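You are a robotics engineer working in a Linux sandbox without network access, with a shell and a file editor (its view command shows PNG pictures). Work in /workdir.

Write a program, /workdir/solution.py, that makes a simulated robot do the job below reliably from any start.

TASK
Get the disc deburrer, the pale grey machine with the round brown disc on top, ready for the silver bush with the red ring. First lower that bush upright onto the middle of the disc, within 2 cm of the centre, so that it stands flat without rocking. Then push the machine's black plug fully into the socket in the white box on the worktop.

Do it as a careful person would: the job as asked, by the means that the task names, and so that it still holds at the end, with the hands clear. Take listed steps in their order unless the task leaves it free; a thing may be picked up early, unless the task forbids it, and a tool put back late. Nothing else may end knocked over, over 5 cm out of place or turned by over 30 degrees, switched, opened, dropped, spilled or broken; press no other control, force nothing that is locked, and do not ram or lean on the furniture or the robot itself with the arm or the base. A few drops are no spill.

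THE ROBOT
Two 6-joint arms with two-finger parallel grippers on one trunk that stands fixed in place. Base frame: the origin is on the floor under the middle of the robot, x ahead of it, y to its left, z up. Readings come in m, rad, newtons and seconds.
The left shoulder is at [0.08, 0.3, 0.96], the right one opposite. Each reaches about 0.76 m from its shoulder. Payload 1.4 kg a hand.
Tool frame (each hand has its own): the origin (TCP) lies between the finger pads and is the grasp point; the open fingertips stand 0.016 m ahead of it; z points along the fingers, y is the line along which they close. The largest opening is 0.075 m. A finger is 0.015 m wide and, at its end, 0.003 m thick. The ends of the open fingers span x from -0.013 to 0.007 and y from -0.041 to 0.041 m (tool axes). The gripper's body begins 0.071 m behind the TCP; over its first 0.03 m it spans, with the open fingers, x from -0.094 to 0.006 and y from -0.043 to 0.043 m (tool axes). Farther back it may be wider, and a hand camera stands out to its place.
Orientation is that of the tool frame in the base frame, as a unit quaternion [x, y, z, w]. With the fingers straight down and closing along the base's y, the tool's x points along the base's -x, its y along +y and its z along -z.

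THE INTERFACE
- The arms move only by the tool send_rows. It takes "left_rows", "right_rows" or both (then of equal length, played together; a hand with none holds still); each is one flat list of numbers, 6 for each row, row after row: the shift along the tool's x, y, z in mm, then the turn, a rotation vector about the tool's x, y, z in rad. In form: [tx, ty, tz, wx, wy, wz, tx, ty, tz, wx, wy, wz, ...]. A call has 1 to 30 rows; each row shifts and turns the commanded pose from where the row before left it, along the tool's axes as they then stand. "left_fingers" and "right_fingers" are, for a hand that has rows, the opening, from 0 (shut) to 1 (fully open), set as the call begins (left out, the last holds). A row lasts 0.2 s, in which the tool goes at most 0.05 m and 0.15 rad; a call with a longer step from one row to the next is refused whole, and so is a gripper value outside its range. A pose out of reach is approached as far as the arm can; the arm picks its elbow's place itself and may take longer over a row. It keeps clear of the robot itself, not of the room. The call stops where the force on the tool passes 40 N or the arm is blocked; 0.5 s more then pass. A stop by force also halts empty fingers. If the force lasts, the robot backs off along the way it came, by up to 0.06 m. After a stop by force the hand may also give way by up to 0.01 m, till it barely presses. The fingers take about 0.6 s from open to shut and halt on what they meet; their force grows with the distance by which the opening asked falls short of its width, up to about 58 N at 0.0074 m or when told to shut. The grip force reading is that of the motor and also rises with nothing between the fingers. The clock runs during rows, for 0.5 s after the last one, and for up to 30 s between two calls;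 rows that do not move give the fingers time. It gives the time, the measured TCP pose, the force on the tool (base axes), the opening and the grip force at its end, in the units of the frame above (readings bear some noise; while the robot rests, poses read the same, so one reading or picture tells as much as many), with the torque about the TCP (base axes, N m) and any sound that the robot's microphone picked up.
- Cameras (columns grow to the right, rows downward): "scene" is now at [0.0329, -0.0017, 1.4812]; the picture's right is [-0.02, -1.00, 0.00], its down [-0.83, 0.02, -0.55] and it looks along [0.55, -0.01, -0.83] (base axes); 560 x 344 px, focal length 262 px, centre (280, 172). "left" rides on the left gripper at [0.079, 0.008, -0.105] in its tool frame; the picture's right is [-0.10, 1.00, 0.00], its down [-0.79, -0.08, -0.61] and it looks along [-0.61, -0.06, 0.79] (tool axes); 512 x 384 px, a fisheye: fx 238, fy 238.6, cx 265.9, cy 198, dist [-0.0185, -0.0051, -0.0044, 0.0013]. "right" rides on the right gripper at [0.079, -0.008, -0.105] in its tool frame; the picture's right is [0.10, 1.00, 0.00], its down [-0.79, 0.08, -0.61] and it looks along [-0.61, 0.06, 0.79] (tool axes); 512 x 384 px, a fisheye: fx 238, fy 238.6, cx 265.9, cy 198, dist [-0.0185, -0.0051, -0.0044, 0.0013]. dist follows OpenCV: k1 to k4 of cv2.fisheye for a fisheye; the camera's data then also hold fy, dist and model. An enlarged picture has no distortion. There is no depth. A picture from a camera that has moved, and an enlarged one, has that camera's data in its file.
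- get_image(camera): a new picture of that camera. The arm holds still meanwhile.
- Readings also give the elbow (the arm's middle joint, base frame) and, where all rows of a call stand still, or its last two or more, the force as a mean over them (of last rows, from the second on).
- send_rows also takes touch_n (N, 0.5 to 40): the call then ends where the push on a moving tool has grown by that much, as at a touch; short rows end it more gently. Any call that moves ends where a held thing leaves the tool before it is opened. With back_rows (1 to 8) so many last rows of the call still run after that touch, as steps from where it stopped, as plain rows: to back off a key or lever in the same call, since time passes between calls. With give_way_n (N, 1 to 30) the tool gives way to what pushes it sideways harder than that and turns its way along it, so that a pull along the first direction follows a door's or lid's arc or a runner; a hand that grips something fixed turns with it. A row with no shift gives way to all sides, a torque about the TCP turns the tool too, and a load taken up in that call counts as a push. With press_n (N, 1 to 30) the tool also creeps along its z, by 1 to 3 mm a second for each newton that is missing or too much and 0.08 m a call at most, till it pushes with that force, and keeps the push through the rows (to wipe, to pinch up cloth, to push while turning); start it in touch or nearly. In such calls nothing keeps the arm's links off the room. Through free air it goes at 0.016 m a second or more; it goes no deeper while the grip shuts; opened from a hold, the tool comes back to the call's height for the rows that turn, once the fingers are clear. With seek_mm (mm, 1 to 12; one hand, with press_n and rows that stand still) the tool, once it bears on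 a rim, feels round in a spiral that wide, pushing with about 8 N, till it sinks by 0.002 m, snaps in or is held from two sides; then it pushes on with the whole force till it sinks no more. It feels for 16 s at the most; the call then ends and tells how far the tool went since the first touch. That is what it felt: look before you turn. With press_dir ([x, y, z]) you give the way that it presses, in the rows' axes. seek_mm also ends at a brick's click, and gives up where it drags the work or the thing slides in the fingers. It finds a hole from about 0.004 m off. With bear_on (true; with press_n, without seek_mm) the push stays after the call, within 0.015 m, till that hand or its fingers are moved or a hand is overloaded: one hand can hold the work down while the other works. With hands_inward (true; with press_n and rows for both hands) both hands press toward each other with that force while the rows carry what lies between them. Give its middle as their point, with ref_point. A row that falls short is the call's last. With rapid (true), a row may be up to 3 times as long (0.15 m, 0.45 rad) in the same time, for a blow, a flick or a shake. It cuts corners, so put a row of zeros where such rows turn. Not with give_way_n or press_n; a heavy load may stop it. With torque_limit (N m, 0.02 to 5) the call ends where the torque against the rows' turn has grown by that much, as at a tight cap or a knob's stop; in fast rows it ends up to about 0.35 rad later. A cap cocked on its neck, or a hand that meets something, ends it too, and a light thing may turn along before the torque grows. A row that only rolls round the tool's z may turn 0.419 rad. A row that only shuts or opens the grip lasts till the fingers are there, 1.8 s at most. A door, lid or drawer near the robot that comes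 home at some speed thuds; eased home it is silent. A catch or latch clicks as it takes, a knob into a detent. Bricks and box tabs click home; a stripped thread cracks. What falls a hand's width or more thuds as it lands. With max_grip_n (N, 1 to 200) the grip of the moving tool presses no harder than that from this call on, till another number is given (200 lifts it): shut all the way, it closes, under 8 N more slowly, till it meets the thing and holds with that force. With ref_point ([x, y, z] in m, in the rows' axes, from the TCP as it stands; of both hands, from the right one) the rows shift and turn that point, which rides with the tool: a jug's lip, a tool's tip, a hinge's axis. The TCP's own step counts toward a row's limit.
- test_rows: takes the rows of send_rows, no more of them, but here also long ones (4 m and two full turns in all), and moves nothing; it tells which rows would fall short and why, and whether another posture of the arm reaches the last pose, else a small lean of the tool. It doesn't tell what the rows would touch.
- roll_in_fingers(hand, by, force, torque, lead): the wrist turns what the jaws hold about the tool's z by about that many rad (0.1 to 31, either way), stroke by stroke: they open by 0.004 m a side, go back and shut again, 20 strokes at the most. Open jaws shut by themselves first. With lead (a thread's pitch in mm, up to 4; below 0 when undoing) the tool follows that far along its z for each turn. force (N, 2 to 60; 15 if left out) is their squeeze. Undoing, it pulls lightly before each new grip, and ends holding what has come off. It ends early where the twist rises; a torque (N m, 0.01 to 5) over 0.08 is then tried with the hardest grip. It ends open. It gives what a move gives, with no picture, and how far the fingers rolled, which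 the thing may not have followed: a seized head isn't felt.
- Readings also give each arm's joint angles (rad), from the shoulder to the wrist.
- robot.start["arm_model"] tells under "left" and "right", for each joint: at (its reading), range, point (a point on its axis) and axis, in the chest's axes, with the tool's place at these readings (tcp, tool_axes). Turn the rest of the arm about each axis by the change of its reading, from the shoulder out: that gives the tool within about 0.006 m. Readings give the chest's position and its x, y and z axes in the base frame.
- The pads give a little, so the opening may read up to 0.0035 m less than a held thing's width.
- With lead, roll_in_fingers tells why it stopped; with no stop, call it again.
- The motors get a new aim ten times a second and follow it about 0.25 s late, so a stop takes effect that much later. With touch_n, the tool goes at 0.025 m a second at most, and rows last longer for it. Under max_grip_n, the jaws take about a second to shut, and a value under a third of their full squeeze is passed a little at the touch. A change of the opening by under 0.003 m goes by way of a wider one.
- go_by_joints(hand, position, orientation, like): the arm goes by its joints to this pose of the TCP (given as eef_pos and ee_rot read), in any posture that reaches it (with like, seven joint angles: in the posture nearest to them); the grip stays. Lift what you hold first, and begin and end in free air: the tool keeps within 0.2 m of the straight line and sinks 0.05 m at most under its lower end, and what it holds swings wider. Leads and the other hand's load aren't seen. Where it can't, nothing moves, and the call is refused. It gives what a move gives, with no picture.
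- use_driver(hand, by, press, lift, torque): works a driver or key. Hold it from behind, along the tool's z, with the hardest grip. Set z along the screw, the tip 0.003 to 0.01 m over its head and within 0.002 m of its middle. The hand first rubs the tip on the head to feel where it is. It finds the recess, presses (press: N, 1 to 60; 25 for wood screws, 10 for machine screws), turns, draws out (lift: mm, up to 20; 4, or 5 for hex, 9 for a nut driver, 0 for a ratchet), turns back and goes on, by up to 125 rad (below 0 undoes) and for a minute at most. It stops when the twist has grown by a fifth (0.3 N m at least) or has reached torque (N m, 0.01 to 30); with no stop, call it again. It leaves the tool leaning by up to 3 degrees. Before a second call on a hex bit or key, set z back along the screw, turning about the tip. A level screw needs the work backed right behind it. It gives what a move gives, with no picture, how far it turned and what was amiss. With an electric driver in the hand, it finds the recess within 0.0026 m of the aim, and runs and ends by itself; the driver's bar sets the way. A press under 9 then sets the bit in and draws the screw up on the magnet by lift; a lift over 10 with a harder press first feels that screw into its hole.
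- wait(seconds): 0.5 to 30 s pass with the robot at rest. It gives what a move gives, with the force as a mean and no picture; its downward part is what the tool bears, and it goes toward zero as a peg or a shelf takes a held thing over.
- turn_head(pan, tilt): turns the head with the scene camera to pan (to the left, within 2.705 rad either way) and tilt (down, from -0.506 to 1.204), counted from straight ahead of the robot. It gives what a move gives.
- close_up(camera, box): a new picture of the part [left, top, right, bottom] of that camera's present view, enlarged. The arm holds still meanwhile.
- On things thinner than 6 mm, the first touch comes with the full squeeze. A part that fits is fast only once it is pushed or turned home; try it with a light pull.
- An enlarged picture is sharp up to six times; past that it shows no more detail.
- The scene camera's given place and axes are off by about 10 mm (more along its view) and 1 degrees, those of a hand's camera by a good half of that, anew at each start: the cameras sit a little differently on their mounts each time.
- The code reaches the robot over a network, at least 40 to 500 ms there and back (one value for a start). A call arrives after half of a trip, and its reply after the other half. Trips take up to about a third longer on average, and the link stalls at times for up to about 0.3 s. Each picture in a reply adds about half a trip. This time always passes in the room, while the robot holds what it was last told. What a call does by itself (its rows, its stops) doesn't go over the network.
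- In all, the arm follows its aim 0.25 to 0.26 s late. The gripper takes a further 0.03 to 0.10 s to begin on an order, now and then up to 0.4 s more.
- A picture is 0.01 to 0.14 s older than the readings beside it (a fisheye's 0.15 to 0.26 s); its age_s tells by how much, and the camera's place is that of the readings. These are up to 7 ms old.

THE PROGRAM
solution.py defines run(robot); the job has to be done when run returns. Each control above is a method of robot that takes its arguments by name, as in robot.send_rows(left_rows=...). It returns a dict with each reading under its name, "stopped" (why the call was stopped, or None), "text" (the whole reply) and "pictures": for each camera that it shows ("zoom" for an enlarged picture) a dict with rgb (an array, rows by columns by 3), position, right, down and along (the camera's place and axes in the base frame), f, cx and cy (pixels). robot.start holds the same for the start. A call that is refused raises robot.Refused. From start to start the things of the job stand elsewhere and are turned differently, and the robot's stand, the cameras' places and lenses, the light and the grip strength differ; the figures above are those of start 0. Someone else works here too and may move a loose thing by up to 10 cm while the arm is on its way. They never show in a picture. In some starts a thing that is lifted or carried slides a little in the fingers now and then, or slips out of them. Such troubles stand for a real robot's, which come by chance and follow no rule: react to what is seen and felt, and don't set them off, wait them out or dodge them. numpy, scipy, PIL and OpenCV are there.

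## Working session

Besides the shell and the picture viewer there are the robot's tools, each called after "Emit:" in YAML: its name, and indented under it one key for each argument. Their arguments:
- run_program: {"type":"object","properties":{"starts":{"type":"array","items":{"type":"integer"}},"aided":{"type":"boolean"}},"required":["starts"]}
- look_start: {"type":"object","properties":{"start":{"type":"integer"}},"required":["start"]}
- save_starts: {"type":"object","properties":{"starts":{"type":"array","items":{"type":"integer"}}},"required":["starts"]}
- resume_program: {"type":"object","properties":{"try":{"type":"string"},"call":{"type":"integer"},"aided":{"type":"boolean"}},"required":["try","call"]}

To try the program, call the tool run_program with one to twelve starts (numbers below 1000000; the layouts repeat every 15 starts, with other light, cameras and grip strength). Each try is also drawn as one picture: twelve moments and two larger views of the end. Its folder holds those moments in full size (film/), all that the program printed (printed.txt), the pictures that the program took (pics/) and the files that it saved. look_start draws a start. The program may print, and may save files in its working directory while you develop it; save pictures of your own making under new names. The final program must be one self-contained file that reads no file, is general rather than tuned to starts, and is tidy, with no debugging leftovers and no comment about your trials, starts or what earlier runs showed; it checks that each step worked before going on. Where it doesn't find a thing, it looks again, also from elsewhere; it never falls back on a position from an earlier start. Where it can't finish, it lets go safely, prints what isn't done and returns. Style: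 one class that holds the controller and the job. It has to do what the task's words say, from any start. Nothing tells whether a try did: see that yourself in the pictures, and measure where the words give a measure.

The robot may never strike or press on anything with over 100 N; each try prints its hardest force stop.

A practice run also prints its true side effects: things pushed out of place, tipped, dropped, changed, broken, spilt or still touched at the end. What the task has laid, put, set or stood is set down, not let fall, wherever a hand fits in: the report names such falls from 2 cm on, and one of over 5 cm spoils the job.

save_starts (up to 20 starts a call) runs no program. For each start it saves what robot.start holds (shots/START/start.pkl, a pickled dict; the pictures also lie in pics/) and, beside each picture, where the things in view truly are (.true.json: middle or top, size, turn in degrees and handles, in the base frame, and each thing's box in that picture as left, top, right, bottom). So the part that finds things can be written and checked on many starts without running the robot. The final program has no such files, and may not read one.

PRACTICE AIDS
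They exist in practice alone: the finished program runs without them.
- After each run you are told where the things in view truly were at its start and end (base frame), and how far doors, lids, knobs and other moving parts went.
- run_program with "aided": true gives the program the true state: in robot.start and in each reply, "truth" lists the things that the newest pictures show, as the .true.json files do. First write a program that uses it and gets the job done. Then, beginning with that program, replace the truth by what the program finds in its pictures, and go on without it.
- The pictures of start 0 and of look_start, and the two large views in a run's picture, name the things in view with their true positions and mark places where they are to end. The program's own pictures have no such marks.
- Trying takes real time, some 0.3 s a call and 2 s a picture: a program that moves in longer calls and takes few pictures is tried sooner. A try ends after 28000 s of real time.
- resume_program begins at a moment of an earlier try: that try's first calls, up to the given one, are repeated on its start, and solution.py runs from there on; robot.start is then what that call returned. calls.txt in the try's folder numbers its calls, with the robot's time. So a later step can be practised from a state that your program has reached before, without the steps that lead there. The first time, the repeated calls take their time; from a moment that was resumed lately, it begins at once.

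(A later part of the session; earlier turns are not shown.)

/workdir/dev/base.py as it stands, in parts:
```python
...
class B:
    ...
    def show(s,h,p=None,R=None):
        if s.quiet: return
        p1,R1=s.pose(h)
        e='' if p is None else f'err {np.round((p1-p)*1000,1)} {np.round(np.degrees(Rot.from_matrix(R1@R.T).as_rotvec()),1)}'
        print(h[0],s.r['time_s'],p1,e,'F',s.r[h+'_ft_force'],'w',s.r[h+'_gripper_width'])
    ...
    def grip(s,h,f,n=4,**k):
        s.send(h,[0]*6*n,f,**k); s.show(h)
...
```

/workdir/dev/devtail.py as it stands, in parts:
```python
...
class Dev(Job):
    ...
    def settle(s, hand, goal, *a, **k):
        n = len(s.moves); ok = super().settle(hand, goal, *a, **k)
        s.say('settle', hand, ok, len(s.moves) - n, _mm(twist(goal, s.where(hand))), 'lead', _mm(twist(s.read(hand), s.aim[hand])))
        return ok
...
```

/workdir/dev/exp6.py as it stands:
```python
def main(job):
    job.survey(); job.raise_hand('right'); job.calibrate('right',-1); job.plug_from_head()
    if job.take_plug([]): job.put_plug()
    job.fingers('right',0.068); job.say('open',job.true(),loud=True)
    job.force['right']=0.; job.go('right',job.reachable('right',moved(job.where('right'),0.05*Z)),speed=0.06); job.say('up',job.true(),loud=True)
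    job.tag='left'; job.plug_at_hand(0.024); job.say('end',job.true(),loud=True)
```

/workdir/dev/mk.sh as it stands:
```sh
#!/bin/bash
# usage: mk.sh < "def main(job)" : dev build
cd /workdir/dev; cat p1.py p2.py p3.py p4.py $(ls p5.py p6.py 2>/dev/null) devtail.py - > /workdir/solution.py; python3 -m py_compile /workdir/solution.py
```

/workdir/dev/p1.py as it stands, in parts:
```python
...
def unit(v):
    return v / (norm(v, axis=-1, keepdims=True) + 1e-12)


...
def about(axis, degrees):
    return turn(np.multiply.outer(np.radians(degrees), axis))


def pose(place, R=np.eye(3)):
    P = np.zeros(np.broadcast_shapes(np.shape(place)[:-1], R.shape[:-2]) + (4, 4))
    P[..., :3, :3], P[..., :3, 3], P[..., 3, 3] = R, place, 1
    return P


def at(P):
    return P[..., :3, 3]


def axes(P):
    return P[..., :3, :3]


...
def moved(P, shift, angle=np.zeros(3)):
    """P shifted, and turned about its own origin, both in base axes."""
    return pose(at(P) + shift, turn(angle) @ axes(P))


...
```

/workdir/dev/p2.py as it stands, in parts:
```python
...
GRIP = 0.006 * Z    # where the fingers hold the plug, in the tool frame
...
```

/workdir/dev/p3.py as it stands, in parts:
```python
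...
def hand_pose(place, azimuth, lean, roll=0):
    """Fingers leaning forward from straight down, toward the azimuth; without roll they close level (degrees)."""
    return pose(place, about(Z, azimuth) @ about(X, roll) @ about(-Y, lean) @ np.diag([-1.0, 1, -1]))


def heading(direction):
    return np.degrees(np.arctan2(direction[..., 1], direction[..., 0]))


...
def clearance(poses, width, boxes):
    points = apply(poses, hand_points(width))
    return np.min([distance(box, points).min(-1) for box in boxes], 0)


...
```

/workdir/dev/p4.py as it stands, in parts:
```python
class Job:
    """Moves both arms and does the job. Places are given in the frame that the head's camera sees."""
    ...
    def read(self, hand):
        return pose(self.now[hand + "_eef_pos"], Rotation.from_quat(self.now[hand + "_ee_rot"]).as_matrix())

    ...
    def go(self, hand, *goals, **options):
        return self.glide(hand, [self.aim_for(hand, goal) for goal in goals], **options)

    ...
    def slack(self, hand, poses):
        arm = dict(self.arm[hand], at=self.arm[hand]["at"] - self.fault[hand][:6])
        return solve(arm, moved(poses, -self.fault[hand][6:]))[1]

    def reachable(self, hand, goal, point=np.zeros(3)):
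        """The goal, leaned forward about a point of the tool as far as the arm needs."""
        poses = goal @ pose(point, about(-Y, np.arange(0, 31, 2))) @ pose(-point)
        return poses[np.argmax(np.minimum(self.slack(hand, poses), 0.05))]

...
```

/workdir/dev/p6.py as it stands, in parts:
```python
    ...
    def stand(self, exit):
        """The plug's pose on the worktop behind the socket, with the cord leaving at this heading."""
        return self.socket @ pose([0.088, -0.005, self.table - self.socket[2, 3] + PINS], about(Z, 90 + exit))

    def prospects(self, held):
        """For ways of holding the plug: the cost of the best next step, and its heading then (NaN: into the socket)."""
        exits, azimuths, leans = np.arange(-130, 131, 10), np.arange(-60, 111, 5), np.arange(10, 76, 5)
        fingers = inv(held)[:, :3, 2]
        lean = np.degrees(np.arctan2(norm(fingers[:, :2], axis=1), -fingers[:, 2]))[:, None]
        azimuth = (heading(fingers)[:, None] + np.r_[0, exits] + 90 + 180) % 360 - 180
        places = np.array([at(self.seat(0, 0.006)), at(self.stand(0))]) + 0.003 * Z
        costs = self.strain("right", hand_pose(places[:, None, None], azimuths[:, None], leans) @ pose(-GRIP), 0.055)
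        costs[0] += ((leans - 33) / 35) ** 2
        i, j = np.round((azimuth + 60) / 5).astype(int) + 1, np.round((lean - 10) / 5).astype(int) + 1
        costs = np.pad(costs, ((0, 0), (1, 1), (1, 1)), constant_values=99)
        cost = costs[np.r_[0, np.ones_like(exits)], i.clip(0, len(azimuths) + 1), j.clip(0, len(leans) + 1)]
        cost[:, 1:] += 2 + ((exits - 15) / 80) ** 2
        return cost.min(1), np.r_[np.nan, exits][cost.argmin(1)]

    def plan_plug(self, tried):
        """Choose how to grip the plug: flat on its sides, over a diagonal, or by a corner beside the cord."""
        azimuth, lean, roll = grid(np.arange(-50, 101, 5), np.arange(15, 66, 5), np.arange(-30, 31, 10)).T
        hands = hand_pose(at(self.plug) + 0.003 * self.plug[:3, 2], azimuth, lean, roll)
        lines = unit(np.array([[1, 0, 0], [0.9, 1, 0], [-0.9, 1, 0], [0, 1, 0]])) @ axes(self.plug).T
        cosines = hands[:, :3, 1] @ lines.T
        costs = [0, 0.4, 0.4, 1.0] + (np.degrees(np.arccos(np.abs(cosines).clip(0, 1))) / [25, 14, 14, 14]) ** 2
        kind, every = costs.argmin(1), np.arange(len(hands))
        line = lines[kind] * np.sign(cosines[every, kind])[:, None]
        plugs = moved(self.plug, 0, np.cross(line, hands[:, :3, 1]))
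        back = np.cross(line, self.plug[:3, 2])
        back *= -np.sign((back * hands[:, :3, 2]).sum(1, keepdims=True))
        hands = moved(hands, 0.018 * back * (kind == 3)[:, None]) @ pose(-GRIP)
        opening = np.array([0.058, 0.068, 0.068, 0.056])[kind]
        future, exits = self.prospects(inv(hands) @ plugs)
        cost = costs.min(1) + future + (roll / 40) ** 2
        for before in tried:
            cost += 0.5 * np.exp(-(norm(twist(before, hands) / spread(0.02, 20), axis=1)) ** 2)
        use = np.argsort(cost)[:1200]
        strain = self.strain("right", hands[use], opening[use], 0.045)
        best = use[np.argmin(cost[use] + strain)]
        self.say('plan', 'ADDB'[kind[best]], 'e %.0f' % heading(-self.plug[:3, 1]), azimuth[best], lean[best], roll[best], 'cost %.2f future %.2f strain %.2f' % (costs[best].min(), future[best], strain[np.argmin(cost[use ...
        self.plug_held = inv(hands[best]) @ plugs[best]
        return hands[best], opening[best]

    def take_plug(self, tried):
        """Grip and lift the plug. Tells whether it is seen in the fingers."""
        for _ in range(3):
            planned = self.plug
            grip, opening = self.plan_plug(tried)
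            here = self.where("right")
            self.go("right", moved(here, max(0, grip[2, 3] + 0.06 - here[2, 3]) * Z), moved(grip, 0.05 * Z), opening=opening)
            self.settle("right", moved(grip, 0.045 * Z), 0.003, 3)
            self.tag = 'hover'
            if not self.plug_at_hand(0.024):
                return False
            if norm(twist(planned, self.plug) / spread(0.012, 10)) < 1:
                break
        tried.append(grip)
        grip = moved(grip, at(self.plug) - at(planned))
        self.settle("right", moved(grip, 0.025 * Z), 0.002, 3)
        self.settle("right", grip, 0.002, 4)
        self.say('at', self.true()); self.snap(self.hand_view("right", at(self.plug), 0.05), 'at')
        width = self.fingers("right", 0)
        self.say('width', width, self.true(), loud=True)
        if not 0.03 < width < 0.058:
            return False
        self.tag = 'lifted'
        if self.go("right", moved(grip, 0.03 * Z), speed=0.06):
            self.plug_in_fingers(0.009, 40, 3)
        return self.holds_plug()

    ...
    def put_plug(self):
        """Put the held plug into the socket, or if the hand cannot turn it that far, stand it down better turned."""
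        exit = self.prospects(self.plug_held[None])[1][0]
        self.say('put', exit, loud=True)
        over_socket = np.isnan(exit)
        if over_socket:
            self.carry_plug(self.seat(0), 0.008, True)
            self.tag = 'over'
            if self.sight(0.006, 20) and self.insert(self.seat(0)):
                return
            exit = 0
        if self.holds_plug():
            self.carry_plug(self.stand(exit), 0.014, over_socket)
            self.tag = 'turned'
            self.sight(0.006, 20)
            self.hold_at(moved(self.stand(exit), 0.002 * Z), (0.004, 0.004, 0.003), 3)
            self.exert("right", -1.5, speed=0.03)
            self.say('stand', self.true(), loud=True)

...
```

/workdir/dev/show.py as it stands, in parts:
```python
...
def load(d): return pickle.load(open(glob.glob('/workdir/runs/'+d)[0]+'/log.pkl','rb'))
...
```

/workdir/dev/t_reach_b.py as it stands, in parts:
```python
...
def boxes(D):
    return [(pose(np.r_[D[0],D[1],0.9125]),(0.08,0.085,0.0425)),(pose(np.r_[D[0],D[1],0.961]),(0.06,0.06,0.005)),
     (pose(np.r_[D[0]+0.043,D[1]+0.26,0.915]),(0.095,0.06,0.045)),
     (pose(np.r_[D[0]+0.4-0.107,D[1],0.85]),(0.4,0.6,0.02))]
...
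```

Emit:
run_program:
  starts: [8,11,5,9]
  aided: true

```text
start 8: the program crashed; ended at 38 s after 25 calls; force stops 0; side effects: deburrer plug is still touched; picture: runs/028_start8/film.png
truly, at the start (base frame, m): red-ringed short bush middle [0.485, 0.13, 0.899], turned 33.0 degrees; abrasive disc middle [0.547, 0.0, 0.961], turned to 0.0 degrees (shut 0.0, open 360.0); disc deburrer plug middle [0.592, -0.152, 0.892], turned -133.0 degrees; socket middle [0.507, -0.147, 0.898], turned 90.0 degrees; disc deburrer cord middle [0.59, -0.129, 0.891]; suction head middle [0.545, -0.53, 0.89], turned 90.0 degrees; vent button middle [0.545, -0.53, 0.922], slid to -0.0 (shut 0.0, open 0.003); reject bin middle [0.59, 0.26, 0.915], turned 90.0 degrees; machined bush middle [0.75, -0.142, 0.902], turned 90.0 degrees; finished part carrier middle [0.75, -0.11, 0.876], turned 90.0 degrees; square cover plate middle [0.826, -0.31, 0.871], turned 86.0 degrees; square cover plate middle [0.828, -0.415, 0.871], turned 91.0 degrees; machined bush middle [0.818, -0.142, 0.902], turned 90.0 degrees
truly, at the end (base frame, m): red-ringed short bush middle [0.485, 0.13, 0.899], turned 33.0 degrees; abrasive disc middle [0.547, 0.0, 0.961], turned to 0.0 degrees (shut 0.0, open 360.0); disc deburrer plug middle [0.587, -0.148, 0.916], turned -137.0 degrees; socket middle [0.507, -0.147, 0.898], turned 90.0 degrees; disc deburrer cord middle [0.59, -0.128, 0.907]; machined bush middle [0.75, -0.142, 0.902], turned 90.0 degrees; finished part carrier middle [0.75, -0.11, 0.876], turned 90.0 degrees; machined bush middle [0.818, -0.142, 0.902], turned 90.0 degrees; machined bush middle [0.818, -0.077, 0.902], turned 90.0 degrees; reject bin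 middle [0.59, 0.26, 0.915], turned 90.0 degrees; parts scale middle [0.82, 0.09, 0.879], turned 90.0 degrees
truly, parts that move: abrasive disc turns from 0 (shut) to 360 (open) degrees: 0 at the start, 0 to 0 on the way, 0 at the end; vent button slides from 0 (shut) to 3 (open) mm: -0 at the start, -0 to -0 on the way, -0 at the end; parts scale tare button slides from 0 (shut) to 2 (open) mm: -0 at the start, -0 to -0 on the way, -0 at the end
 12  12.8 plan D e 136 75 45 0 cost 1.53 future 0.85 strain 1.91 next nan
 23  35.9 width 0.0528 TRUE [ 85.  -3. -17.] yaw -138.0 tilt 5
 25  37.6 put 60.0
Traceback (most recent call last):
  File "solution.py", line 1259, in run
    main(job)
    ~~~~^^^^^
  File "solution.py", line 1265, in main
    if job.take_plug([]): job.put_plug()
                          ~~~~~~~~~~~~^^
  File "solution.py", line 1088, in put_plug
    self.carry_plug(self.stand(exit), 0.014, over_socket)
    ~~~~~~~~~~~~~~~^^^^^^^^^^^^^^^^^^^^^^^^^^^^^^^^^^^^^^
  File "solution.py", line 1072, in carry_plug
    self.go("right", *[self.holding(P) for P in path * high + [moved(goal, (gap + 0.006) * Z)]], speed=0.1)
                                                ~~~~~^~~~~~
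TypeError: can't multiply sequence by non-int of type 'numpy.bool'

start 11: the program crashed; ended at 42 s after 25 calls; force stops 0; side effects: deburrer plug is still touched; deburrer cord is still touched; picture: runs/028_start11/film.png
truly, at the start (base frame, m): red-ringed short bush middle [0.511, 0.219, 0.899], turned 3.0 degrees; abrasive disc middle [0.597, 0.0, 0.961], turned to 0.0 degrees (shut 0.0, open 360.0); disc deburrer plug middle [0.666, -0.121, 0.891], turned -148.0 degrees; socket middle [0.557, -0.147, 0.898], turned 90.0 degrees; reject bin middle [0.64, 0.26, 0.915], turned 90.0 degrees; suction head middle [0.595, -0.53, 0.89], turned 90.0 degrees; disc deburrer cord middle [0.642, -0.119, 0.892]; vent button middle [0.595, -0.53, 0.922], slid to -0.0 (shut 0.0, open 0.003); machined bush middle [0.8, -0.142, 0.902], turned 90.0 degrees; finished part carrier middle [0.8, -0.11, 0.876], turned 90.0 degrees
truly, at the end (base frame, m): red-ringed short bush middle [0.511, 0.219, 0.899], turned 3.0 degrees; abrasive disc middle [0.597, 0.0, 0.961], turned to 0.0 degrees (shut 0.0, open 360.0); disc deburrer plug middle [0.66, -0.117, 0.908], turned -143.0 degrees; socket middle [0.557, -0.147, 0.898], turned 90.0 degrees; disc deburrer cord middle [0.634, -0.117, 0.905]; machined bush middle [0.8, -0.142, 0.902], turned 90.0 degrees; finished part carrier middle [0.8, -0.11, 0.876], turned 90.0 degrees; machined bush middle [0.868, -0.142, 0.902], turned 90.0 degrees; machined bush middle [0.868, -0.077, 0.902], turned 90.0 degrees; reject bin middle [0.64, 0.26, 0.915], turned 90.0 degrees; parts scale middle [0.87, 0.09, 0.879], turned 90.0 degrees
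truly, parts that move: abrasive disc turns from 0 (shut) to 360 (open) degrees: 0 at the start, 0 to 0 on the way, 0 at the end; vent button slides from 0 (shut) to 3 (open) mm: -0 at the start, -0 to -0 on the way, -0 at the end; parts scale tare button slides from 0 (shut) to 2 (open) mm: -0 at the start, -0 to -0 on the way, -0 at the end
 12  14.2 plan D e 122 65 55 -10 cost 1.23 future 1.04 strain 0.94 next nan
 23  38.8 width 0.0546 TRUE [107.  26. -18.] yaw -147.0 tilt 1
 25  40.9 put 70.0
Traceback (most recent call last):
  File "solution.py", line 1259, in run
    main(job)
    ~~~~^^^^^
  File "solution.py", line 1265, in main
    if job.take_plug([]): job.put_plug()
                          ~~~~~~~~~~~~^^
  File "solution.py", line 1088, in put_plug
    self.carry_plug(self.stand(exit), 0.014, over_socket)
    ~~~~~~~~~~~~~~~^^^^^^^^^^^^^^^^^^^^^^^^^^^^^^^^^^^^^^
  File "solution.py", line 1072, in carry_plug
    self.go("right", *[self.holding(P) for P in path * high + [moved(goal, (gap + 0.006) * Z)]], speed=0.1)
                                                ~~~~~^~~~~~
TypeError: can't multiply sequence by non-int of type 'numpy.bool'

start 5: the program crashed; ended at 41 s after 27 calls; force stops 0; side effects: deburrer plug is still touched; picture: runs/028_start5/film.png
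truly, at the start (base frame, m): red-ringed short bush middle [0.561, 0.119, 0.899], turned -80.0 degrees; abrasive disc middle [0.647, 0.0, 0.961], turned to 0.0 degrees (shut 0.0, open 360.0); disc deburrer plug middle [0.688, -0.166, 0.891], turned -129.0 degrees; socket middle [0.607, -0.147, 0.898], turned 90.0 degrees; reject bin middle [0.69, 0.26, 0.915], turned 90.0 degrees; disc deburrer cord middle [0.665, -0.113, 0.901]; suction head middle [0.645, -0.53, 0.89], turned 90.0 degrees; vent button middle [0.645, -0.53, 0.922], slid to -0.0 (shut 0.0, open 0.003)
truly, at the end (base frame, m): red-ringed short bush middle [0.561, 0.119, 0.899], turned -80.0 degrees; abrasive disc middle [0.647, 0.0, 0.961], turned to 0.0 degrees (shut 0.0, open 360.0); disc deburrer plug middle [0.684, -0.166, 0.913], turned -129.0 degrees; socket middle [0.607, -0.147, 0.898], turned 90.0 degrees; disc deburrer cord middle [0.665, -0.111, 0.909]; machined bush middle [0.85, -0.142, 0.902], turned 90.0 degrees; finished part carrier middle [0.85, -0.11, 0.876], turned 90.0 degrees; machined bush middle [0.918, -0.142, 0.902], turned 90.0 degrees; machined bush middle [0.918, -0.077, 0.902], turned 90.0 degrees; square cover plate middle [0.926, -0.31, 0.871], turned 86.0 degrees; reject bin middle [0.69, 0.26, 0.915], turned 90.0 degrees; parts scale middle [0.92, 0.09, 0.879], turned 90.0 degrees; square cover plate middle [0.928, -0.415, 0.871], turned 91.0 degrees; suction head middle [0.645, -0.53, 0.89], turned 90.0 degrees
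truly, parts that move: abrasive disc turns from 0 (shut) to 360 (open) degrees: 0 at the start, 0 to 0 on the way, 0 at the end; vent button slides from 0 (shut) to 3 (open) mm: -0 at the start, -0 to -0 on the way, -0 at the end
 12  13.5 plan D e 141 10 50 0 cost 0.41 future 4.99 strain 0.43 next 130.0
 25  38.6 width 0.0528 TRUE [ 81. -18. -17.] yaw -129.0 tilt 1
 27  40.6 put 130.0
Traceback (most recent call last):
  File "solution.py", line 1259, in run
    main(job)
    ~~~~^^^^^
  File "solution.py", line 1265, in main
    if job.take_plug([]): job.put_plug()
                          ~~~~~~~~~~~~^^
  File "solution.py", line 1088, in put_plug
    self.carry_plug(self.stand(exit), 0.014, over_socket)
    ~~~~~~~~~~~~~~~^^^^^^^^^^^^^^^^^^^^^^^^^^^^^^^^^^^^^^
  File "solution.py", line 1072, in carry_plug
    self.go("right", *[self.holding(P) for P in path * high + [moved(goal, (gap + 0.006) * Z)]], speed=0.1)
                                                ~~~~~^~~~~~
TypeError: can't multiply sequence by non-int of type 'numpy.bool'

start 9: the program crashed; ended at 30 s after 23 calls; force stops 0; side effects: deburrer plug is still touched; picture: runs/028_start9/film.png
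truly, at the start (base frame, m): red-ringed short bush middle [0.541, 0.029, 0.899], turned 176.0 degrees; abrasive disc middle [0.597, -0.1, 0.961], turned to 0.0 degrees (shut 0.0, open 360.0); disc deburrer plug middle [0.66, -0.245, 0.891], turned -27.0 degrees; socket middle [0.557, -0.247, 0.898], turned 90.0 degrees; disc deburrer cord middle [0.649, -0.238, 0.887]; reject bin middle [0.64, 0.16, 0.915], turned 90.0 degrees; suction head middle [0.595, -0.63, 0.89], turned 90.0 degrees; vent button middle [0.595, -0.63, 0.922], slid to -0.0 (shut 0.0, open 0.003); machined bush middle [0.8, -0.242, 0.902], turned 90.0 degrees; finished part carrier middle [0.8, -0.21, 0.876], turned 90.0 degrees
truly, at the end (base frame, m): red-ringed short bush middle [0.541, 0.029, 0.899], turned 176.0 degrees; abrasive disc middle [0.597, -0.1, 0.961], turned to 0.0 degrees (shut 0.0, open 360.0); disc deburrer plug middle [0.653, -0.245, 0.907], turned -26.0 degrees; socket middle [0.557, -0.247, 0.898], turned 90.0 degrees; disc deburrer cord middle [0.646, -0.238, 0.896]; machined bush middle [0.8, -0.242, 0.902], turned 90.0 degrees; finished part carrier middle [0.8, -0.21, 0.876], turned 90.0 degrees; machined bush middle [0.868, -0.242, 0.902], turned 90.0 degrees; machined bush middle [0.868, -0.177, 0.902], turned 90.0 degrees; reject bin middle [0.64, 0.16, 0.915], turned 90.0 degrees; square cover plate middle [0.876, -0.41, 0.871], turned 86.0 degrees; parts scale middle [0.87, -0.01, 0.879], turned 90.0 degrees; square cover plate middle [0.878, -0.515, 0.871], turned 91.0 degrees
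truly, parts that move: abrasive disc turns from 0 (shut) to 360 (open) degrees: 0 at the start, 0 to 0 on the way, 0 at the end; vent button slides from 0 (shut) to 3 (open) mm: -0 at the start, -0 to -0 on the way, -0 at the end
 12  10.8 plan D e -116 15 45 0 cost 0.48 future 4.10 strain 0.63 next -90.0
 21  28.1 width 0.053 TRUE [102.   3. -18.] yaw -26.0 tilt 4
 23  29.9 put -90.0
Traceback (most recent call last):
  File "solution.py", line 1259, in run
    main(job)
    ~~~~^^^^^
  File "solution.py", line 1265, in main
    if job.take_plug([]): job.put_plug()
                          ~~~~~~~~~~~~^^
  File "solution.py", line 1088, in put_plug
    self.carry_plug(self.stand(exit), 0.014, over_socket)
    ~~~~~~~~~~~~~~~^^^^^^^^^^^^^^^^^^^^^^^^^^^^^^^^^^^^^^
  File "solution.py", line 1072, in carry_plug
    self.go("right", *[self.holding(P) for P in path * high + [moved(goal, (gap + 0.006) * Z)]], speed=0.1)
                                                ~~~~~^~~~~~
TypeError: can't multiply sequence by non-int of type 'numpy.bool'
```

```bash
cd /workdir/dev; sed -i 's/over_socket = np.isnan(exit)/over_socket = bool(np.isnan(exit))/' p6.py; cat > t_site.py <<'E'
exec(open('/workdir/dev/show.py').read().split("if __name__")[0])
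exec(open('/workdir/dev/p4.py').read())
for d in ('028_start8','028_start9','028_start11','028_start5'):
    S=load(d)['state']; job=Job.__new__(Job); job.__dict__.update(S)
    az,le=np.arange(-70,101,10),np.arange(15,76,2.5)
    print(d,'az       ',' '.join('%6d'%a for a in az))
    for site in ((0,0,0.028),(0.075,-0.01,-0.005),(0.09,-0.005,-0.005),(0.09,-0.03,-0.005),(0.105,-0.02,-0.005)):
        H=hand_pose(at(job.socket)+site,az[:,None],le)@pose(-GRIP)
        sl=job.slack('right',H); gap=clearance(H,0.06,job.boxes.values())
        c=np.exp((0.05-np.maximum(sl,-1))/0.12)+np.exp((0.002-gap)/0.005)
        print('%-20s'%(site,),' '.join('%3.1f/%2d'%(min(x.min(),9.9),le[x.argmin()]) for x in c))
E
OMP_NUM_THREADS=1 python3 t_site.py
```

```text
028_start8 az           -70    -60    -50    -40    -30    -20    -10      0     10     20     30     40     50     60     70     80     90    100
(0, 0, 0.028)        0.8/15 0.3/35 0.1/30 0.1/25 0.1/22 0.1/22 0.1/22 0.1/32 0.0/72 0.0/72 0.0/72 0.0/67 0.0/67 0.0/67 0.1/60 0.1/52 0.1/57 0.3/40
(0.075, -0.01, -0.005) 9.9/27 9.9/22 9.9/32 2.4/27 1.0/25 0.4/25 0.2/27 0.1/37 0.1/27 0.2/25 0.6/27 1.4/25 1.6/25 1.9/30 2.5/40 3.0/42 4.3/47 9.9/22
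(0.09, -0.005, -0.005) 9.9/15 9.9/15 9.9/65 9.9/32 2.9/27 1.2/27 0.6/27 0.2/45 0.0/40 0.0/37 0.1/32 0.2/32 0.3/32 0.4/35 0.5/37 0.8/47 9.9/67 9.9/35
(0.09, -0.03, -0.005) 9.9/15 9.9/67 9.9/67 3.3/27 0.5/30 0.0/37 0.0/37 0.0/37 0.0/40 0.0/32 0.1/30 0.2/30 0.3/30 0.4/32 0.5/37 0.8/47 9.9/15 9.9/45
(0.105, -0.02, -0.005) 9.9/15 9.9/15 9.9/67 9.9/67 3.2/32 0.2/37 0.0/37 0.0/37 0.0/37 0.0/37 0.0/45 0.0/40 0.1/40 0.1/42 0.1/50 0.3/55 9.9/15 9.9/52
028_start9 az           -70    -60    -50    -40    -30    -20    -10      0     10     20     30     40     50     60     70     80     90    100
(0, 0, 0.028)        1.3/37 0.2/37 0.1/32 0.1/30 0.1/27 0.1/27 0.1/30 0.1/45 0.0/75 0.0/75 0.0/75 0.0/70 0.0/67 0.1/60 0.1/55 0.2/65 9.9/67 9.9/67
(0.075, -0.01, -0.005) 9.9/27 9.9/75 9.9/67 9.9/65 3.9/37 0.6/35 0.2/37 0.1/37 0.2/35 0.4/35 0.7/40 1.7/40 2.7/40 3.5/45 6.2/60 9.9/42 9.9/20 9.9/22
(0.09, -0.005, -0.005) 9.9/15 9.9/75 9.9/65 9.9/67 9.9/65 1.9/37 0.7/37 0.2/42 0.1/40 0.1/40 0.2/42 0.3/45 0.7/47 1.0/60 5.4/65 9.9/15 9.9/15 9.9/37
(0.09, -0.03, -0.005) 9.9/15 9.9/70 9.9/70 9.9/40 1.8/37 0.1/40 0.1/40 0.1/40 0.0/40 0.1/40 0.2/42 0.3/45 0.7/47 1.1/60 9.9/70 9.9/15 9.9/15 9.9/50
(0.105, -0.02, -0.005) 9.9/15 9.9/67 9.9/67 9.9/70 9.9/67 0.2/42 0.1/40 0.1/40 0.1/40 0.1/40 0.1/47 0.1/50 0.2/55 0.6/60 9.9/75 9.9/17 9.9/15 9.9/52
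028_start11 az           -70    -60    -50    -40    -30    -20    -10      0     10     20     30     40     50     60     70     80     90    100
(0, 0, 0.028)        9.9/15 9.9/15 0.5/42 0.3/35 0.2/32 0.1/30 0.1/30 0.1/37 0.0/75 0.0/75 0.0/75 0.0/67 0.0/67 0.0/67 0.1/57 0.1/57 0.2/67 9.9/67
(0.075, -0.01, -0.005) 9.9/27 9.9/22 9.9/65 9.9/65 6.3/40 1.3/40 0.4/40 0.1/40 0.2/37 0.5/35 0.8/40 1.8/40 2.6/40 3.1/42 4.2/50 8.4/65 9.9/20 9.9/25
(0.09, -0.005, -0.005) 9.9/15 9.9/15 9.9/72 9.9/67 9.9/47 4.0/40 1.2/42 0.2/50 0.1/40 0.1/40 0.2/42 0.4/45 0.6/45 1.0/50 1.1/60 9.9/72 9.9/15 9.9/40
(0.09, -0.03, -0.005) 9.9/15 9.9/15 9.9/67 9.9/67 1.3/52 0.2/42 0.1/40 0.1/40 0.1/40 0.1/42 0.2/42 0.3/42 0.6/45 0.9/52 1.1/60 9.9/15 9.9/15 9.9/55
(0.105, -0.02, -0.005) 9.9/15 9.9/15 9.9/70 9.9/67 9.9/67 0.7/45 0.3/42 0.2/42 0.2/40 0.1/42 0.1/47 0.1/50 0.1/52 0.3/57 2.0/60 9.9/20 9.9/17 9.9/52
028_start5 az           -70    -60    -50    -40    -30    -20    -10      0     10     20     30     40     50     60     70     80     90    100
(0, 0, 0.028)        9.9/15 9.9/15 5.0/67 0.9/52 0.6/45 0.3/42 0.2/42 0.1/45 0.0/75 0.0/75 0.0/75 0.0/70 0.0/67 0.0/67 0.1/65 0.1/70 9.9/67 9.9/67
(0.075, -0.01, -0.005) 9.9/27 9.9/27 9.9/20 9.9/67 8.2/62 1.6/55 0.5/52 0.3/50 0.4/50 1.0/47 1.1/47 1.7/55 3.3/62 5.3/65 9.9/70 9.9/42 9.9/42 9.9/22
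(0.09, -0.005, -0.005) 9.9/15 9.9/15 9.9/15 9.9/72 9.9/62 4.6/57 1.2/52 0.5/50 0.5/50 0.5/50 0.5/52 0.7/55 1.0/60 5.0/65 9.9/75 9.9/15 9.9/15 9.9/35
(0.09, -0.03, -0.005) 9.9/15 9.9/15 9.9/15 9.9/67 7.8/57 4.0/55 0.8/52 0.4/50 0.3/50 0.2/52 0.5/52 0.6/55 1.0/60 5.0/65 9.9/15 9.9/15 9.9/15 9.9/45
(0.105, -0.02, -0.005) 9.9/15 9.9/15 9.9/15 9.9/75 9.9/67 8.8/57 9.9/67 4.8/52 3.5/52 0.8/52 0.2/57 0.4/57 1.4/60 9.9/70 9.9/20 9.9/17 9.9/15 9.9/52
```

```bash
cd /workdir/dev; python3 - <<'E'
s=open('p6.py').read()
s=s.replace("pose([0.088, -0.005, self.table","pose([0.088, -0.015, self.table")
s=s.replace("cost[:, 1:] += 2 + ((exits - 15) / 80) ** 2","cost[:, 1:] += np.interp(np.abs(exits - 18), (0, 30, 60, 90, 120, 200), (2, 2.1, 2.5, 3.5, 4.8, 6))")
s=s.replace("exits, azimuths, leans = np.arange(-130, 131, 10)","exits, azimuths, leans = np.arange(-140, 151, 5)")
a=s.index('        lines = unit(np.array([[1, 0, 0], [0.9'); b=s.index('        future, exits')
s=s[:a]+'''        closing = hands[:, :3, 1] @ axes(self.plug)
        angle = np.abs(heading(np.abs(closing)))[:, None]
        costs = [0, 0.4, 0.7] + ((angle - [0, 42, 90]) / [25, 20, 14]) ** 2 + (closing[:, 2:] / 0.25) ** 2
        kind = costs.argmin(1)
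        line = unit(closing * np.array([X, X + Y, Y])[kind]) @ axes(self.plug).T
        plugs = moved(self.plug, 0, np.cross(line, hands[:, :3, 1]))
        back = np.cross(line, self.plug[:3, 2])
        back *= -np.sign((back * hands[:, :3, 2]).sum(1, keepdims=True))
        hands = moved(hands, 0.018 * back * (kind == 2)[:, None]) @ pose(-GRIP)
        opening = np.array([0.058, 0.068, 0.056])[kind]
'''+s[b:]
s=s.replace("'ADDB'[kind[best]]","'ADB'[kind[best]]")
s=s.replace("use = np.argsort(cost)[:1200]","use = np.argsort(cost)[:1500]")
open('p6.py','w').write(s)
E
cat > t_plan.py <<'E'
exec(open('/workdir/dev/show.py').read().split("if __name__")[0])
exec(open('/workdir/dev/p4.py').read()+open('/workdir/dev/p6.py').read())
Job.say=lambda s,*a,**k: print(*a,end=' | ')
lay=[(75,30,-91),(73,-13,-99),(109,7,-55),(94,12,-65),(89,9,-1),(81,-19,141),(95,7,64),(72,-16,-78),(85,-5,137),(103,2,-117),(92,-35,24),(109,26,122),(114,11,6),(106,-4,-87),(87,-32,-167)]
for k,(x,y,e) in enumerate(lay):
    d={1:'028_start5',5:'028_start5',13:'024_start13',8:'028_start8',10:'028_start8',14:'028_start8',9:'028_start9'}.get(k,'028_start11')
    job=Job.__new__(Job); job.__dict__.update(load(d)['state'])
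    job.plug=job.socket@pose([x/1000,y/1000,-0.0078],about(Z,90+e)); print(k,end=': ')
    for _ in range(4):
        job.plan_plug([]); ex=job.prospects(job.plug_held[None])[1][0]
        if np.isnan(ex): break
        job.plug=job.stand(ex)
    print()
E
OMP_NUM_THREADS=1 python3 t_plan.py | sed 's/plan //g; s/cost //g; s/future //g; s/strain //g'
```

```text
0: B e -92 15 60 10 2.68 1.68 2.16 next nan | 
1: B e -99 -5 55 0 0.76 3.54 1.76 next -50.0 | D e -50 -5 50 10 0.90 0.30 0.85 next nan | 
2: D e -56 0 45 10 1.38 0.18 1.23 next nan | 
3: B e -66 20 60 0 0.78 1.68 0.80 next nan | 
4: A e -2 10 45 0 0.24 0.18 0.45 next nan | 
5: D e 141 10 50 0 0.51 5.24 0.47 next 130.0 | B e 130 35 50 0 0.85 3.68 1.51 next 95.0 | B e 95 5 50 0 0.70 3.68 0.51 next 95.0 | B e 95 5 50 0 0.70 3.68 0.51 next 95.0 | 
6: A e 63 50 50 0 0.26 0.30 0.43 next nan | 
7: D e -79 -20 45 0 1.14 0.18 0.76 next nan | 
8: D e 138 85 35 -10 1.16 0.45 2.37 next nan | 
9: D e -117 10 45 0 0.69 4.44 0.57 next -80.0 | D e -80 -20 40 10 1.72 0.12 0.15 next nan | 
10: A e 25 25 35 0 0.00 0.07 0.05 next nan | 
11: B e 121 35 50 0 0.79 2.73 0.47 next 70.0 | D e 69 25 45 0 0.41 0.59 0.22 next nan | 
12: D e 5 45 55 0 0.41 0.45 0.14 next nan | 
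13: B e -87 5 50 0 0.71 3.42 0.28 next -55.0 | D e -55 -5 50 0 0.54 0.30 0.31 next nan | 
14: D e -166 -25 40 0 0.43 4.06 0.21 next -70.0 | D e -69 -20 35 10 1.02 0.07 0.11 next nan | 
```

```bash
cd /workdir/dev; python3 - <<'E'
s=open('p6.py').read()
s=s.replace('leans) @ pose(-GRIP), 0.055)\n','leans) @ pose(-GRIP), 0.055, 0.01)\n')
s=s.replace('opening[use], 0.045)','opening[use], 0.01)')
s=s.replace('''            self.go("right", moved(here, max(0, grip[2, 3] + 0.06 - here[2, 3]) * Z), moved(grip, 0.05 * Z), opening=opening)
            self.settle("right", moved(grip, 0.045 * Z), 0.003, 3)
''','''            above = self.reachable("right", moved(grip, 0.05 * Z))
            self.go("right", self.reachable("right", moved(here, max(0, above[2, 3] - here[2, 3]) * Z)), above, opening=opening)
            self.settle("right", above, (0.003, 0.003, 0.006), 2)
''')
s=s.replace('''        self.settle("right", moved(grip, 0.025 * Z), 0.002, 3)
''','''        self.settle("right", self.reachable("right", moved(grip, 0.025 * Z)), (0.002, 0.002, 0.006), 3)
''')
s=s.replace('''self.go("right", moved(grip, 0.03 * Z), speed=0.06)''','''self.go("right", self.reachable("right", moved(grip, 0.03 * Z)), speed=0.06)''')
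open('p6.py','w').write(s)
E
OMP_NUM_THREADS=1 python3 t_plan.py | sed 's/plan //g; s/cost //g; s/future //g; s/strain //g'; bash mk.sh < exp6.py
```

```text
0: B e -92 15 55 10 2.68 0.98 1.93 next nan | 
1: B e -99 0 50 0 1.07 3.73 1.10 next -65.0 | D e -65 -20 50 10 0.90 0.30 0.80 next nan | 
2: B e -56 30 55 0 0.78 0.98 0.25 next nan | 
3: B e -66 20 55 0 0.78 0.98 0.75 next nan | 
4: A e -2 10 45 0 0.24 0.18 0.43 next nan | 
5: D e 141 10 50 0 0.51 4.88 0.30 next 125.0 | B e 125 30 50 0 0.85 3.37 1.12 next 90.0 | B e 90 0 50 0 0.70 3.37 0.34 next 90.0 | B e 90 0 50 0 0.70 3.37 0.34 next 90.0 | 
6: A e 63 55 50 0 0.10 0.30 0.40 next nan | 
7: D e -79 -25 40 0 0.77 0.10 0.99 next nan | 
8: D e 138 90 30 -10 0.96 0.18 2.00 next nan | 
9: D e -117 10 40 0 0.69 4.52 0.28 next -85.0 | D e -85 -25 35 10 1.72 0.09 0.37 next nan | 
10: A e 25 25 35 0 0.00 0.06 0.04 next nan | 
11: D e 121 70 55 -10 1.08 1.45 0.76 next nan | 
12: A e 5 10 45 0 0.04 0.18 0.64 next nan | 
13: B e -87 5 50 0 0.71 3.33 0.24 next -55.0 | D e -55 -5 50 0 0.54 0.29 0.26 next nan | 
14: D e -166 -25 40 0 0.43 3.92 0.19 next -65.0 | D e -64 -15 30 0 0.54 0.07 0.39 next nan | 
```

Emit:
run_program:
  starts: [11]
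  aided: true

```text
start 11: the program ran to its end; ended at 67 s after 38 calls; force stops 0; side effects: none; picture: runs/029_start11/film.png
truly, at the start (base frame, m): red-ringed short bush middle [0.511, 0.219, 0.899], turned 3.0 degrees; abrasive disc middle [0.597, 0.0, 0.961], turned to 0.0 degrees (shut 0.0, open 360.0); disc deburrer plug middle [0.666, -0.121, 0.891], turned -148.0 degrees; socket middle [0.557, -0.147, 0.898], turned 90.0 degrees; reject bin middle [0.64, 0.26, 0.915], turned 90.0 degrees; suction head middle [0.595, -0.53, 0.89], turned 90.0 degrees; disc deburrer cord middle [0.642, -0.119, 0.892]; vent button middle [0.595, -0.53, 0.922], slid to -0.0 (shut 0.0, open 0.003); machined bush middle [0.8, -0.142, 0.902], turned 90.0 degrees; finished part carrier middle [0.8, -0.11, 0.876], turned 90.0 degrees
truly, at the end (base frame, m): red-ringed short bush middle [0.511, 0.219, 0.899], turned 3.0 degrees; abrasive disc middle [0.597, 0.0, 0.961], turned to 0.0 degrees (shut 0.0, open 360.0); disc deburrer plug middle [0.675, -0.122, 0.89], turned -149.0 degrees; socket middle [0.557, -0.147, 0.898], turned 90.0 degrees; disc deburrer cord middle [0.639, -0.124, 0.897]; machined bush middle [0.8, -0.142, 0.902], turned 90.0 degrees; finished part carrier middle [0.8, -0.11, 0.876], turned 90.0 degrees; reject bin middle [0.64, 0.26, 0.915], turned 90.0 degrees; machined bush middle [0.868, -0.142, 0.902], turned 90.0 degrees; machined bush middle [0.868, -0.077, 0.902], turned 90.0 degrees; square cover plate middle [0.876, -0.31, 0.871], turned 86.0 degrees; parts scale middle [0.87, 0.09, 0.879], turned 90.0 degrees; square cover plate middle [0.878, -0.415, 0.871], turned 91.0 degrees
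truly, parts that move: abrasive disc turns from 0 (shut) to 360 (open) degrees: 0 at the start, 0 to 0 on the way, 0 at the end; vent button slides from 0 (shut) to 3 (open) mm: -0 at the start, -0 to -0 on the way, -0 at the end; parts scale tare button slides from 0 (shut) to 2 (open) mm: -0 at the start, -0 to -0 on the way, -0 at the end
 12  14.2 plan D e 122 70 55 -10 cost 1.03 future 0.84 strain 0.93 next nan
 24  40.6 width 0.0556 TRUE [107.  26. -17.] yaw -148.0 tilt 1
 26  42.8 put 60.0
 34  61.5 stand TRUE [ 85. -16. -17.] yaw 151.0 tilt 1
 35  63.4 open TRUE [116.  -5. -18.] yaw -168.0 tilt 17
 36  65.6 up TRUE [118.  25. -19.] yaw -149.0 tilt 43
 38  65.6 end TRUE [118.  25. -19.] yaw -149.0 tilt 43
```

```bash
cd /workdir
ls runs | tr '\n' ' '; echo; for d in runs/01[3-9]_start8 runs/02[01]_start8; do [ -d $d ] && { echo == $d; tail -22 $d/lines.txt | cut -c1-150; }; done
```

```text
002_start1 003_start0 004_start1 004_start10 004_start11 004_start12 004_start2 004_start3 004_start4 004_start5 004_start6 004_start7 004_start8 004_start9 005_start4 006_start4 007_start4 008_start4 009_start4 010_start4 011_start14 012_start15 012_start16 012_start17 012_start20 012_start21 012_start23 012_start24 012_start26 012_start28 012_start29 013_start44 013_start7 013_start8 014_start0 014_start10 014_start13 015_start10 016_start10 017_start10 017_start4 017_start8 018_start4 019_start4 020_start4 021_start4 022_start12 022_start25 022_start6 023_start12 024_start12 024_start13 024_start6 025_start6 026_start13 027_start13 028_start11 028_start5 028_start8 028_start9 029_start11 
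== runs/013_start8
 18.7 settle right True 1 [-0.1  1.1 -0.   0.1  0.1 -0.2] lead [ 3.4 -0.3 -3.  -0.1 -0.2  0.3]
 18.7 bearings right True 0.82 0.72 [ 0.   0.2 -0.1  0.1  0.  -0. ]
 18.7 plug 0.77 [ 87.   -4.4 -17.7] yaw -133 tilt 3 TRUE [ 85.  -5. -17.] yaw -133.0 tilt 5
 23.0 settle right True 2 [ 0.5 -0.1 -0.2 -0.1 -0.3  0.1] lead [-0.9 -1.  -8.  -0.3  1.   0. ]
 23.0 bearings right True 0.73 0.74 [ 0.9 -0.5 -0.3  0.   0.   0. ]
 23.0 TRUE [ 85.  -5. -17.] yaw -133.0 tilt 5
 26.9 bearings right True 0.74 0.72 [-0.1 -0.1 -0.2  0.   0.  -0. ]
 26.9 width 0.0528 TRUE [ 86.  -6. -17.] yaw -133.0 tilt 5
 30.3 bearings right True 0.81 0.99 [-0.1 -0.8 -1.8 -0.   0.2 -0. ]
 30.3 lift 0.0528 TRUE [65. -6. 15.] yaw -133.0 tilt 8
 33.3 bearings right True 0.77 1.00 [ 0.8 -1.4 -0.  -0.1 -0.1 -0.2]
 33.3 over 0 [ 11.1  -1.7 -14.3   0.1   0.   -0.8] [11.0, 2.1, -3.8] TRUE [13. -3. 27.] yaw -134.0 tilt 3
 36.3 bearings right True 0.59 1.00 [-0.3  0.9  0.9 -0.1 -0.2  0.1]
 36.3 over -25 [  3.7   4.9 -10.9   1.5  -0.3   0.3] [-0.9, -2.3, -5.9] TRUE [ 6.  4. 31.] yaw -158.0 tilt 3
 40.7 settle right False 3 [ 2.2 -0.7  2.7 -0.  -0.8 -0.3] lead [-9.9 -4.2 -1.4 -1.8  2.2  0.4]
 40.7 bearings right True 0.59 1.00 [-0.1  0.6  0.5 -0.1 -0.1  0.1]
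 40.7 down TRUE [ 4. -2. 22.] yaw -158.0 tilt 4
 43.2 SEND right False None ["right hand out of reach, approached as far as the arm can: row 1 (row 1: the arm can't take that pose from this posture;
 43.2 bearings right True 0.58 1.00 [-0.7  0.3  0.2 -0.2 -0.   0.1]
 43.2 open TRUE [ 11. -10.  20.] yaw -165.0 tilt 26
 49.5 bearings right True 0.59 1.00 [ 0.2  0.6 -0.6 -0.1 -0.2  0.1]
 49.5 plug 0.48 [19.8 27.3 22. ] yaw 92 tilt 3 TRUE [ 12. -15.  20.] yaw -164.0 tilt 25
== runs/017_start8
 34.1 width 0.0525 TRUE [ 85.  -5. -17.] yaw -133.0 tilt 5
 36.3 plug lifted 0.72 0.67 w21 [78.8 -3.4 20.6] yaw -131 tilt 7 TRUE [78. -2. 20.] yaw -132.0 tilt 7
 36.3 held [ 0.7 -0.2  8.9] axis [-689.  -724.7    4.1] 0.0525
 36.3 prospects [2.7] [90]
 48.2 settle right False 3 [ 2.3  5.7 -4.5  1.3 -0.3  0.1] lead [-28.6 -23.1  20.   -5.4   4.3   0.1]
 48.2 bearings right True 0.57 1.00 [ 1.8  4.5 -0.3  0.2 -0.4  0.1]
 48.2 plug over 0.008 0.69 0.49 w14 [ 5.8  9.6 22.4] yaw 173 tilt 2 TRUE [ 9.  6. 21.] yaw 172.0 tilt 1
 48.2 held [-0.1  0.4 11.5] axis [-589.  -807.1   41. ] 0.0525
 48.2 settle right False 0 [ 6.9 10.  -1.3  0.8  1.9 -7.2] lead [-28.6 -23.1  20.   -5.4   4.3   0.1]
 48.2 bearings right True 0.56 1.00 [ 0.   0.1 -0.1 -0.2 -0.1 -0. ]
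 48.2 plug over 0.003 0.67 0.49 w13 [ 5.6  9.5 22.4] yaw 174 tilt 2 TRUE [ 9.  6. 21.] yaw 172.0 tilt 1
 48.2 held [ 0.   0.  11.3] axis [-604.6 -795.6   37.6] 0.0525
 48.2 settle right False 0 [ 6.5  9.8 -1.3  0.8  1.6 -6.1] lead [-28.6 -23.1  20.   -5.4   4.3   0.1]
 48.2 pins [5.1 9.8 1.5] TRUE [ 9.  6. 21.] yaw 172.0 tilt 1
 53.2 -2 True pins [4.  9.5 1.2] tilt 2.1 [8.7, 4.0, -1.4] TRUE [ 8.  6. 21.] yaw 172.0 tilt 1
 54.5 -4 True pins [ 3.7 10.   0.6] tilt 2.1 [12.9, 5.7, -0.3] TRUE [ 8.  6. 21.] yaw 172.0 tilt 1
 56.1 -7 True pins [ 3.5 10.1 -0.6] tilt 2.0 [8.4, 3.6, -0.6] TRUE [ 8.  6. 21.] yaw 172.0 tilt 1
 57.7 -10 True pins [ 3.3  9.9 -1.6] tilt 2.0 [10.0, 4.8, 3.5] TRUE [ 8.  6. 21.] yaw 172.0 tilt 1
 59.6 -15 True pins [ 2.7 10.9 -3.7] tilt 2.0 [7.7, 4.4, 8.7] TRUE [ 8.  7. 21.] yaw 172.0 tilt 2
 61.6 -20 True pins [ 1.9 11.9 -6. ] tilt 2.1 [2.8, 0.6, 11.3] TRUE [ 8.  7. 21.] yaw 173.0 tilt 2
 63.6 -25 True pins [ 0.4 11.8 -9.7] tilt 2.5 [1.6, 1.3, 17.7] TRUE [ 8.  7. 21.] yaw 173.0 tilt 2
 68.2 TRUE [-7.  1. 21.] yaw 157.0 tilt 6
```

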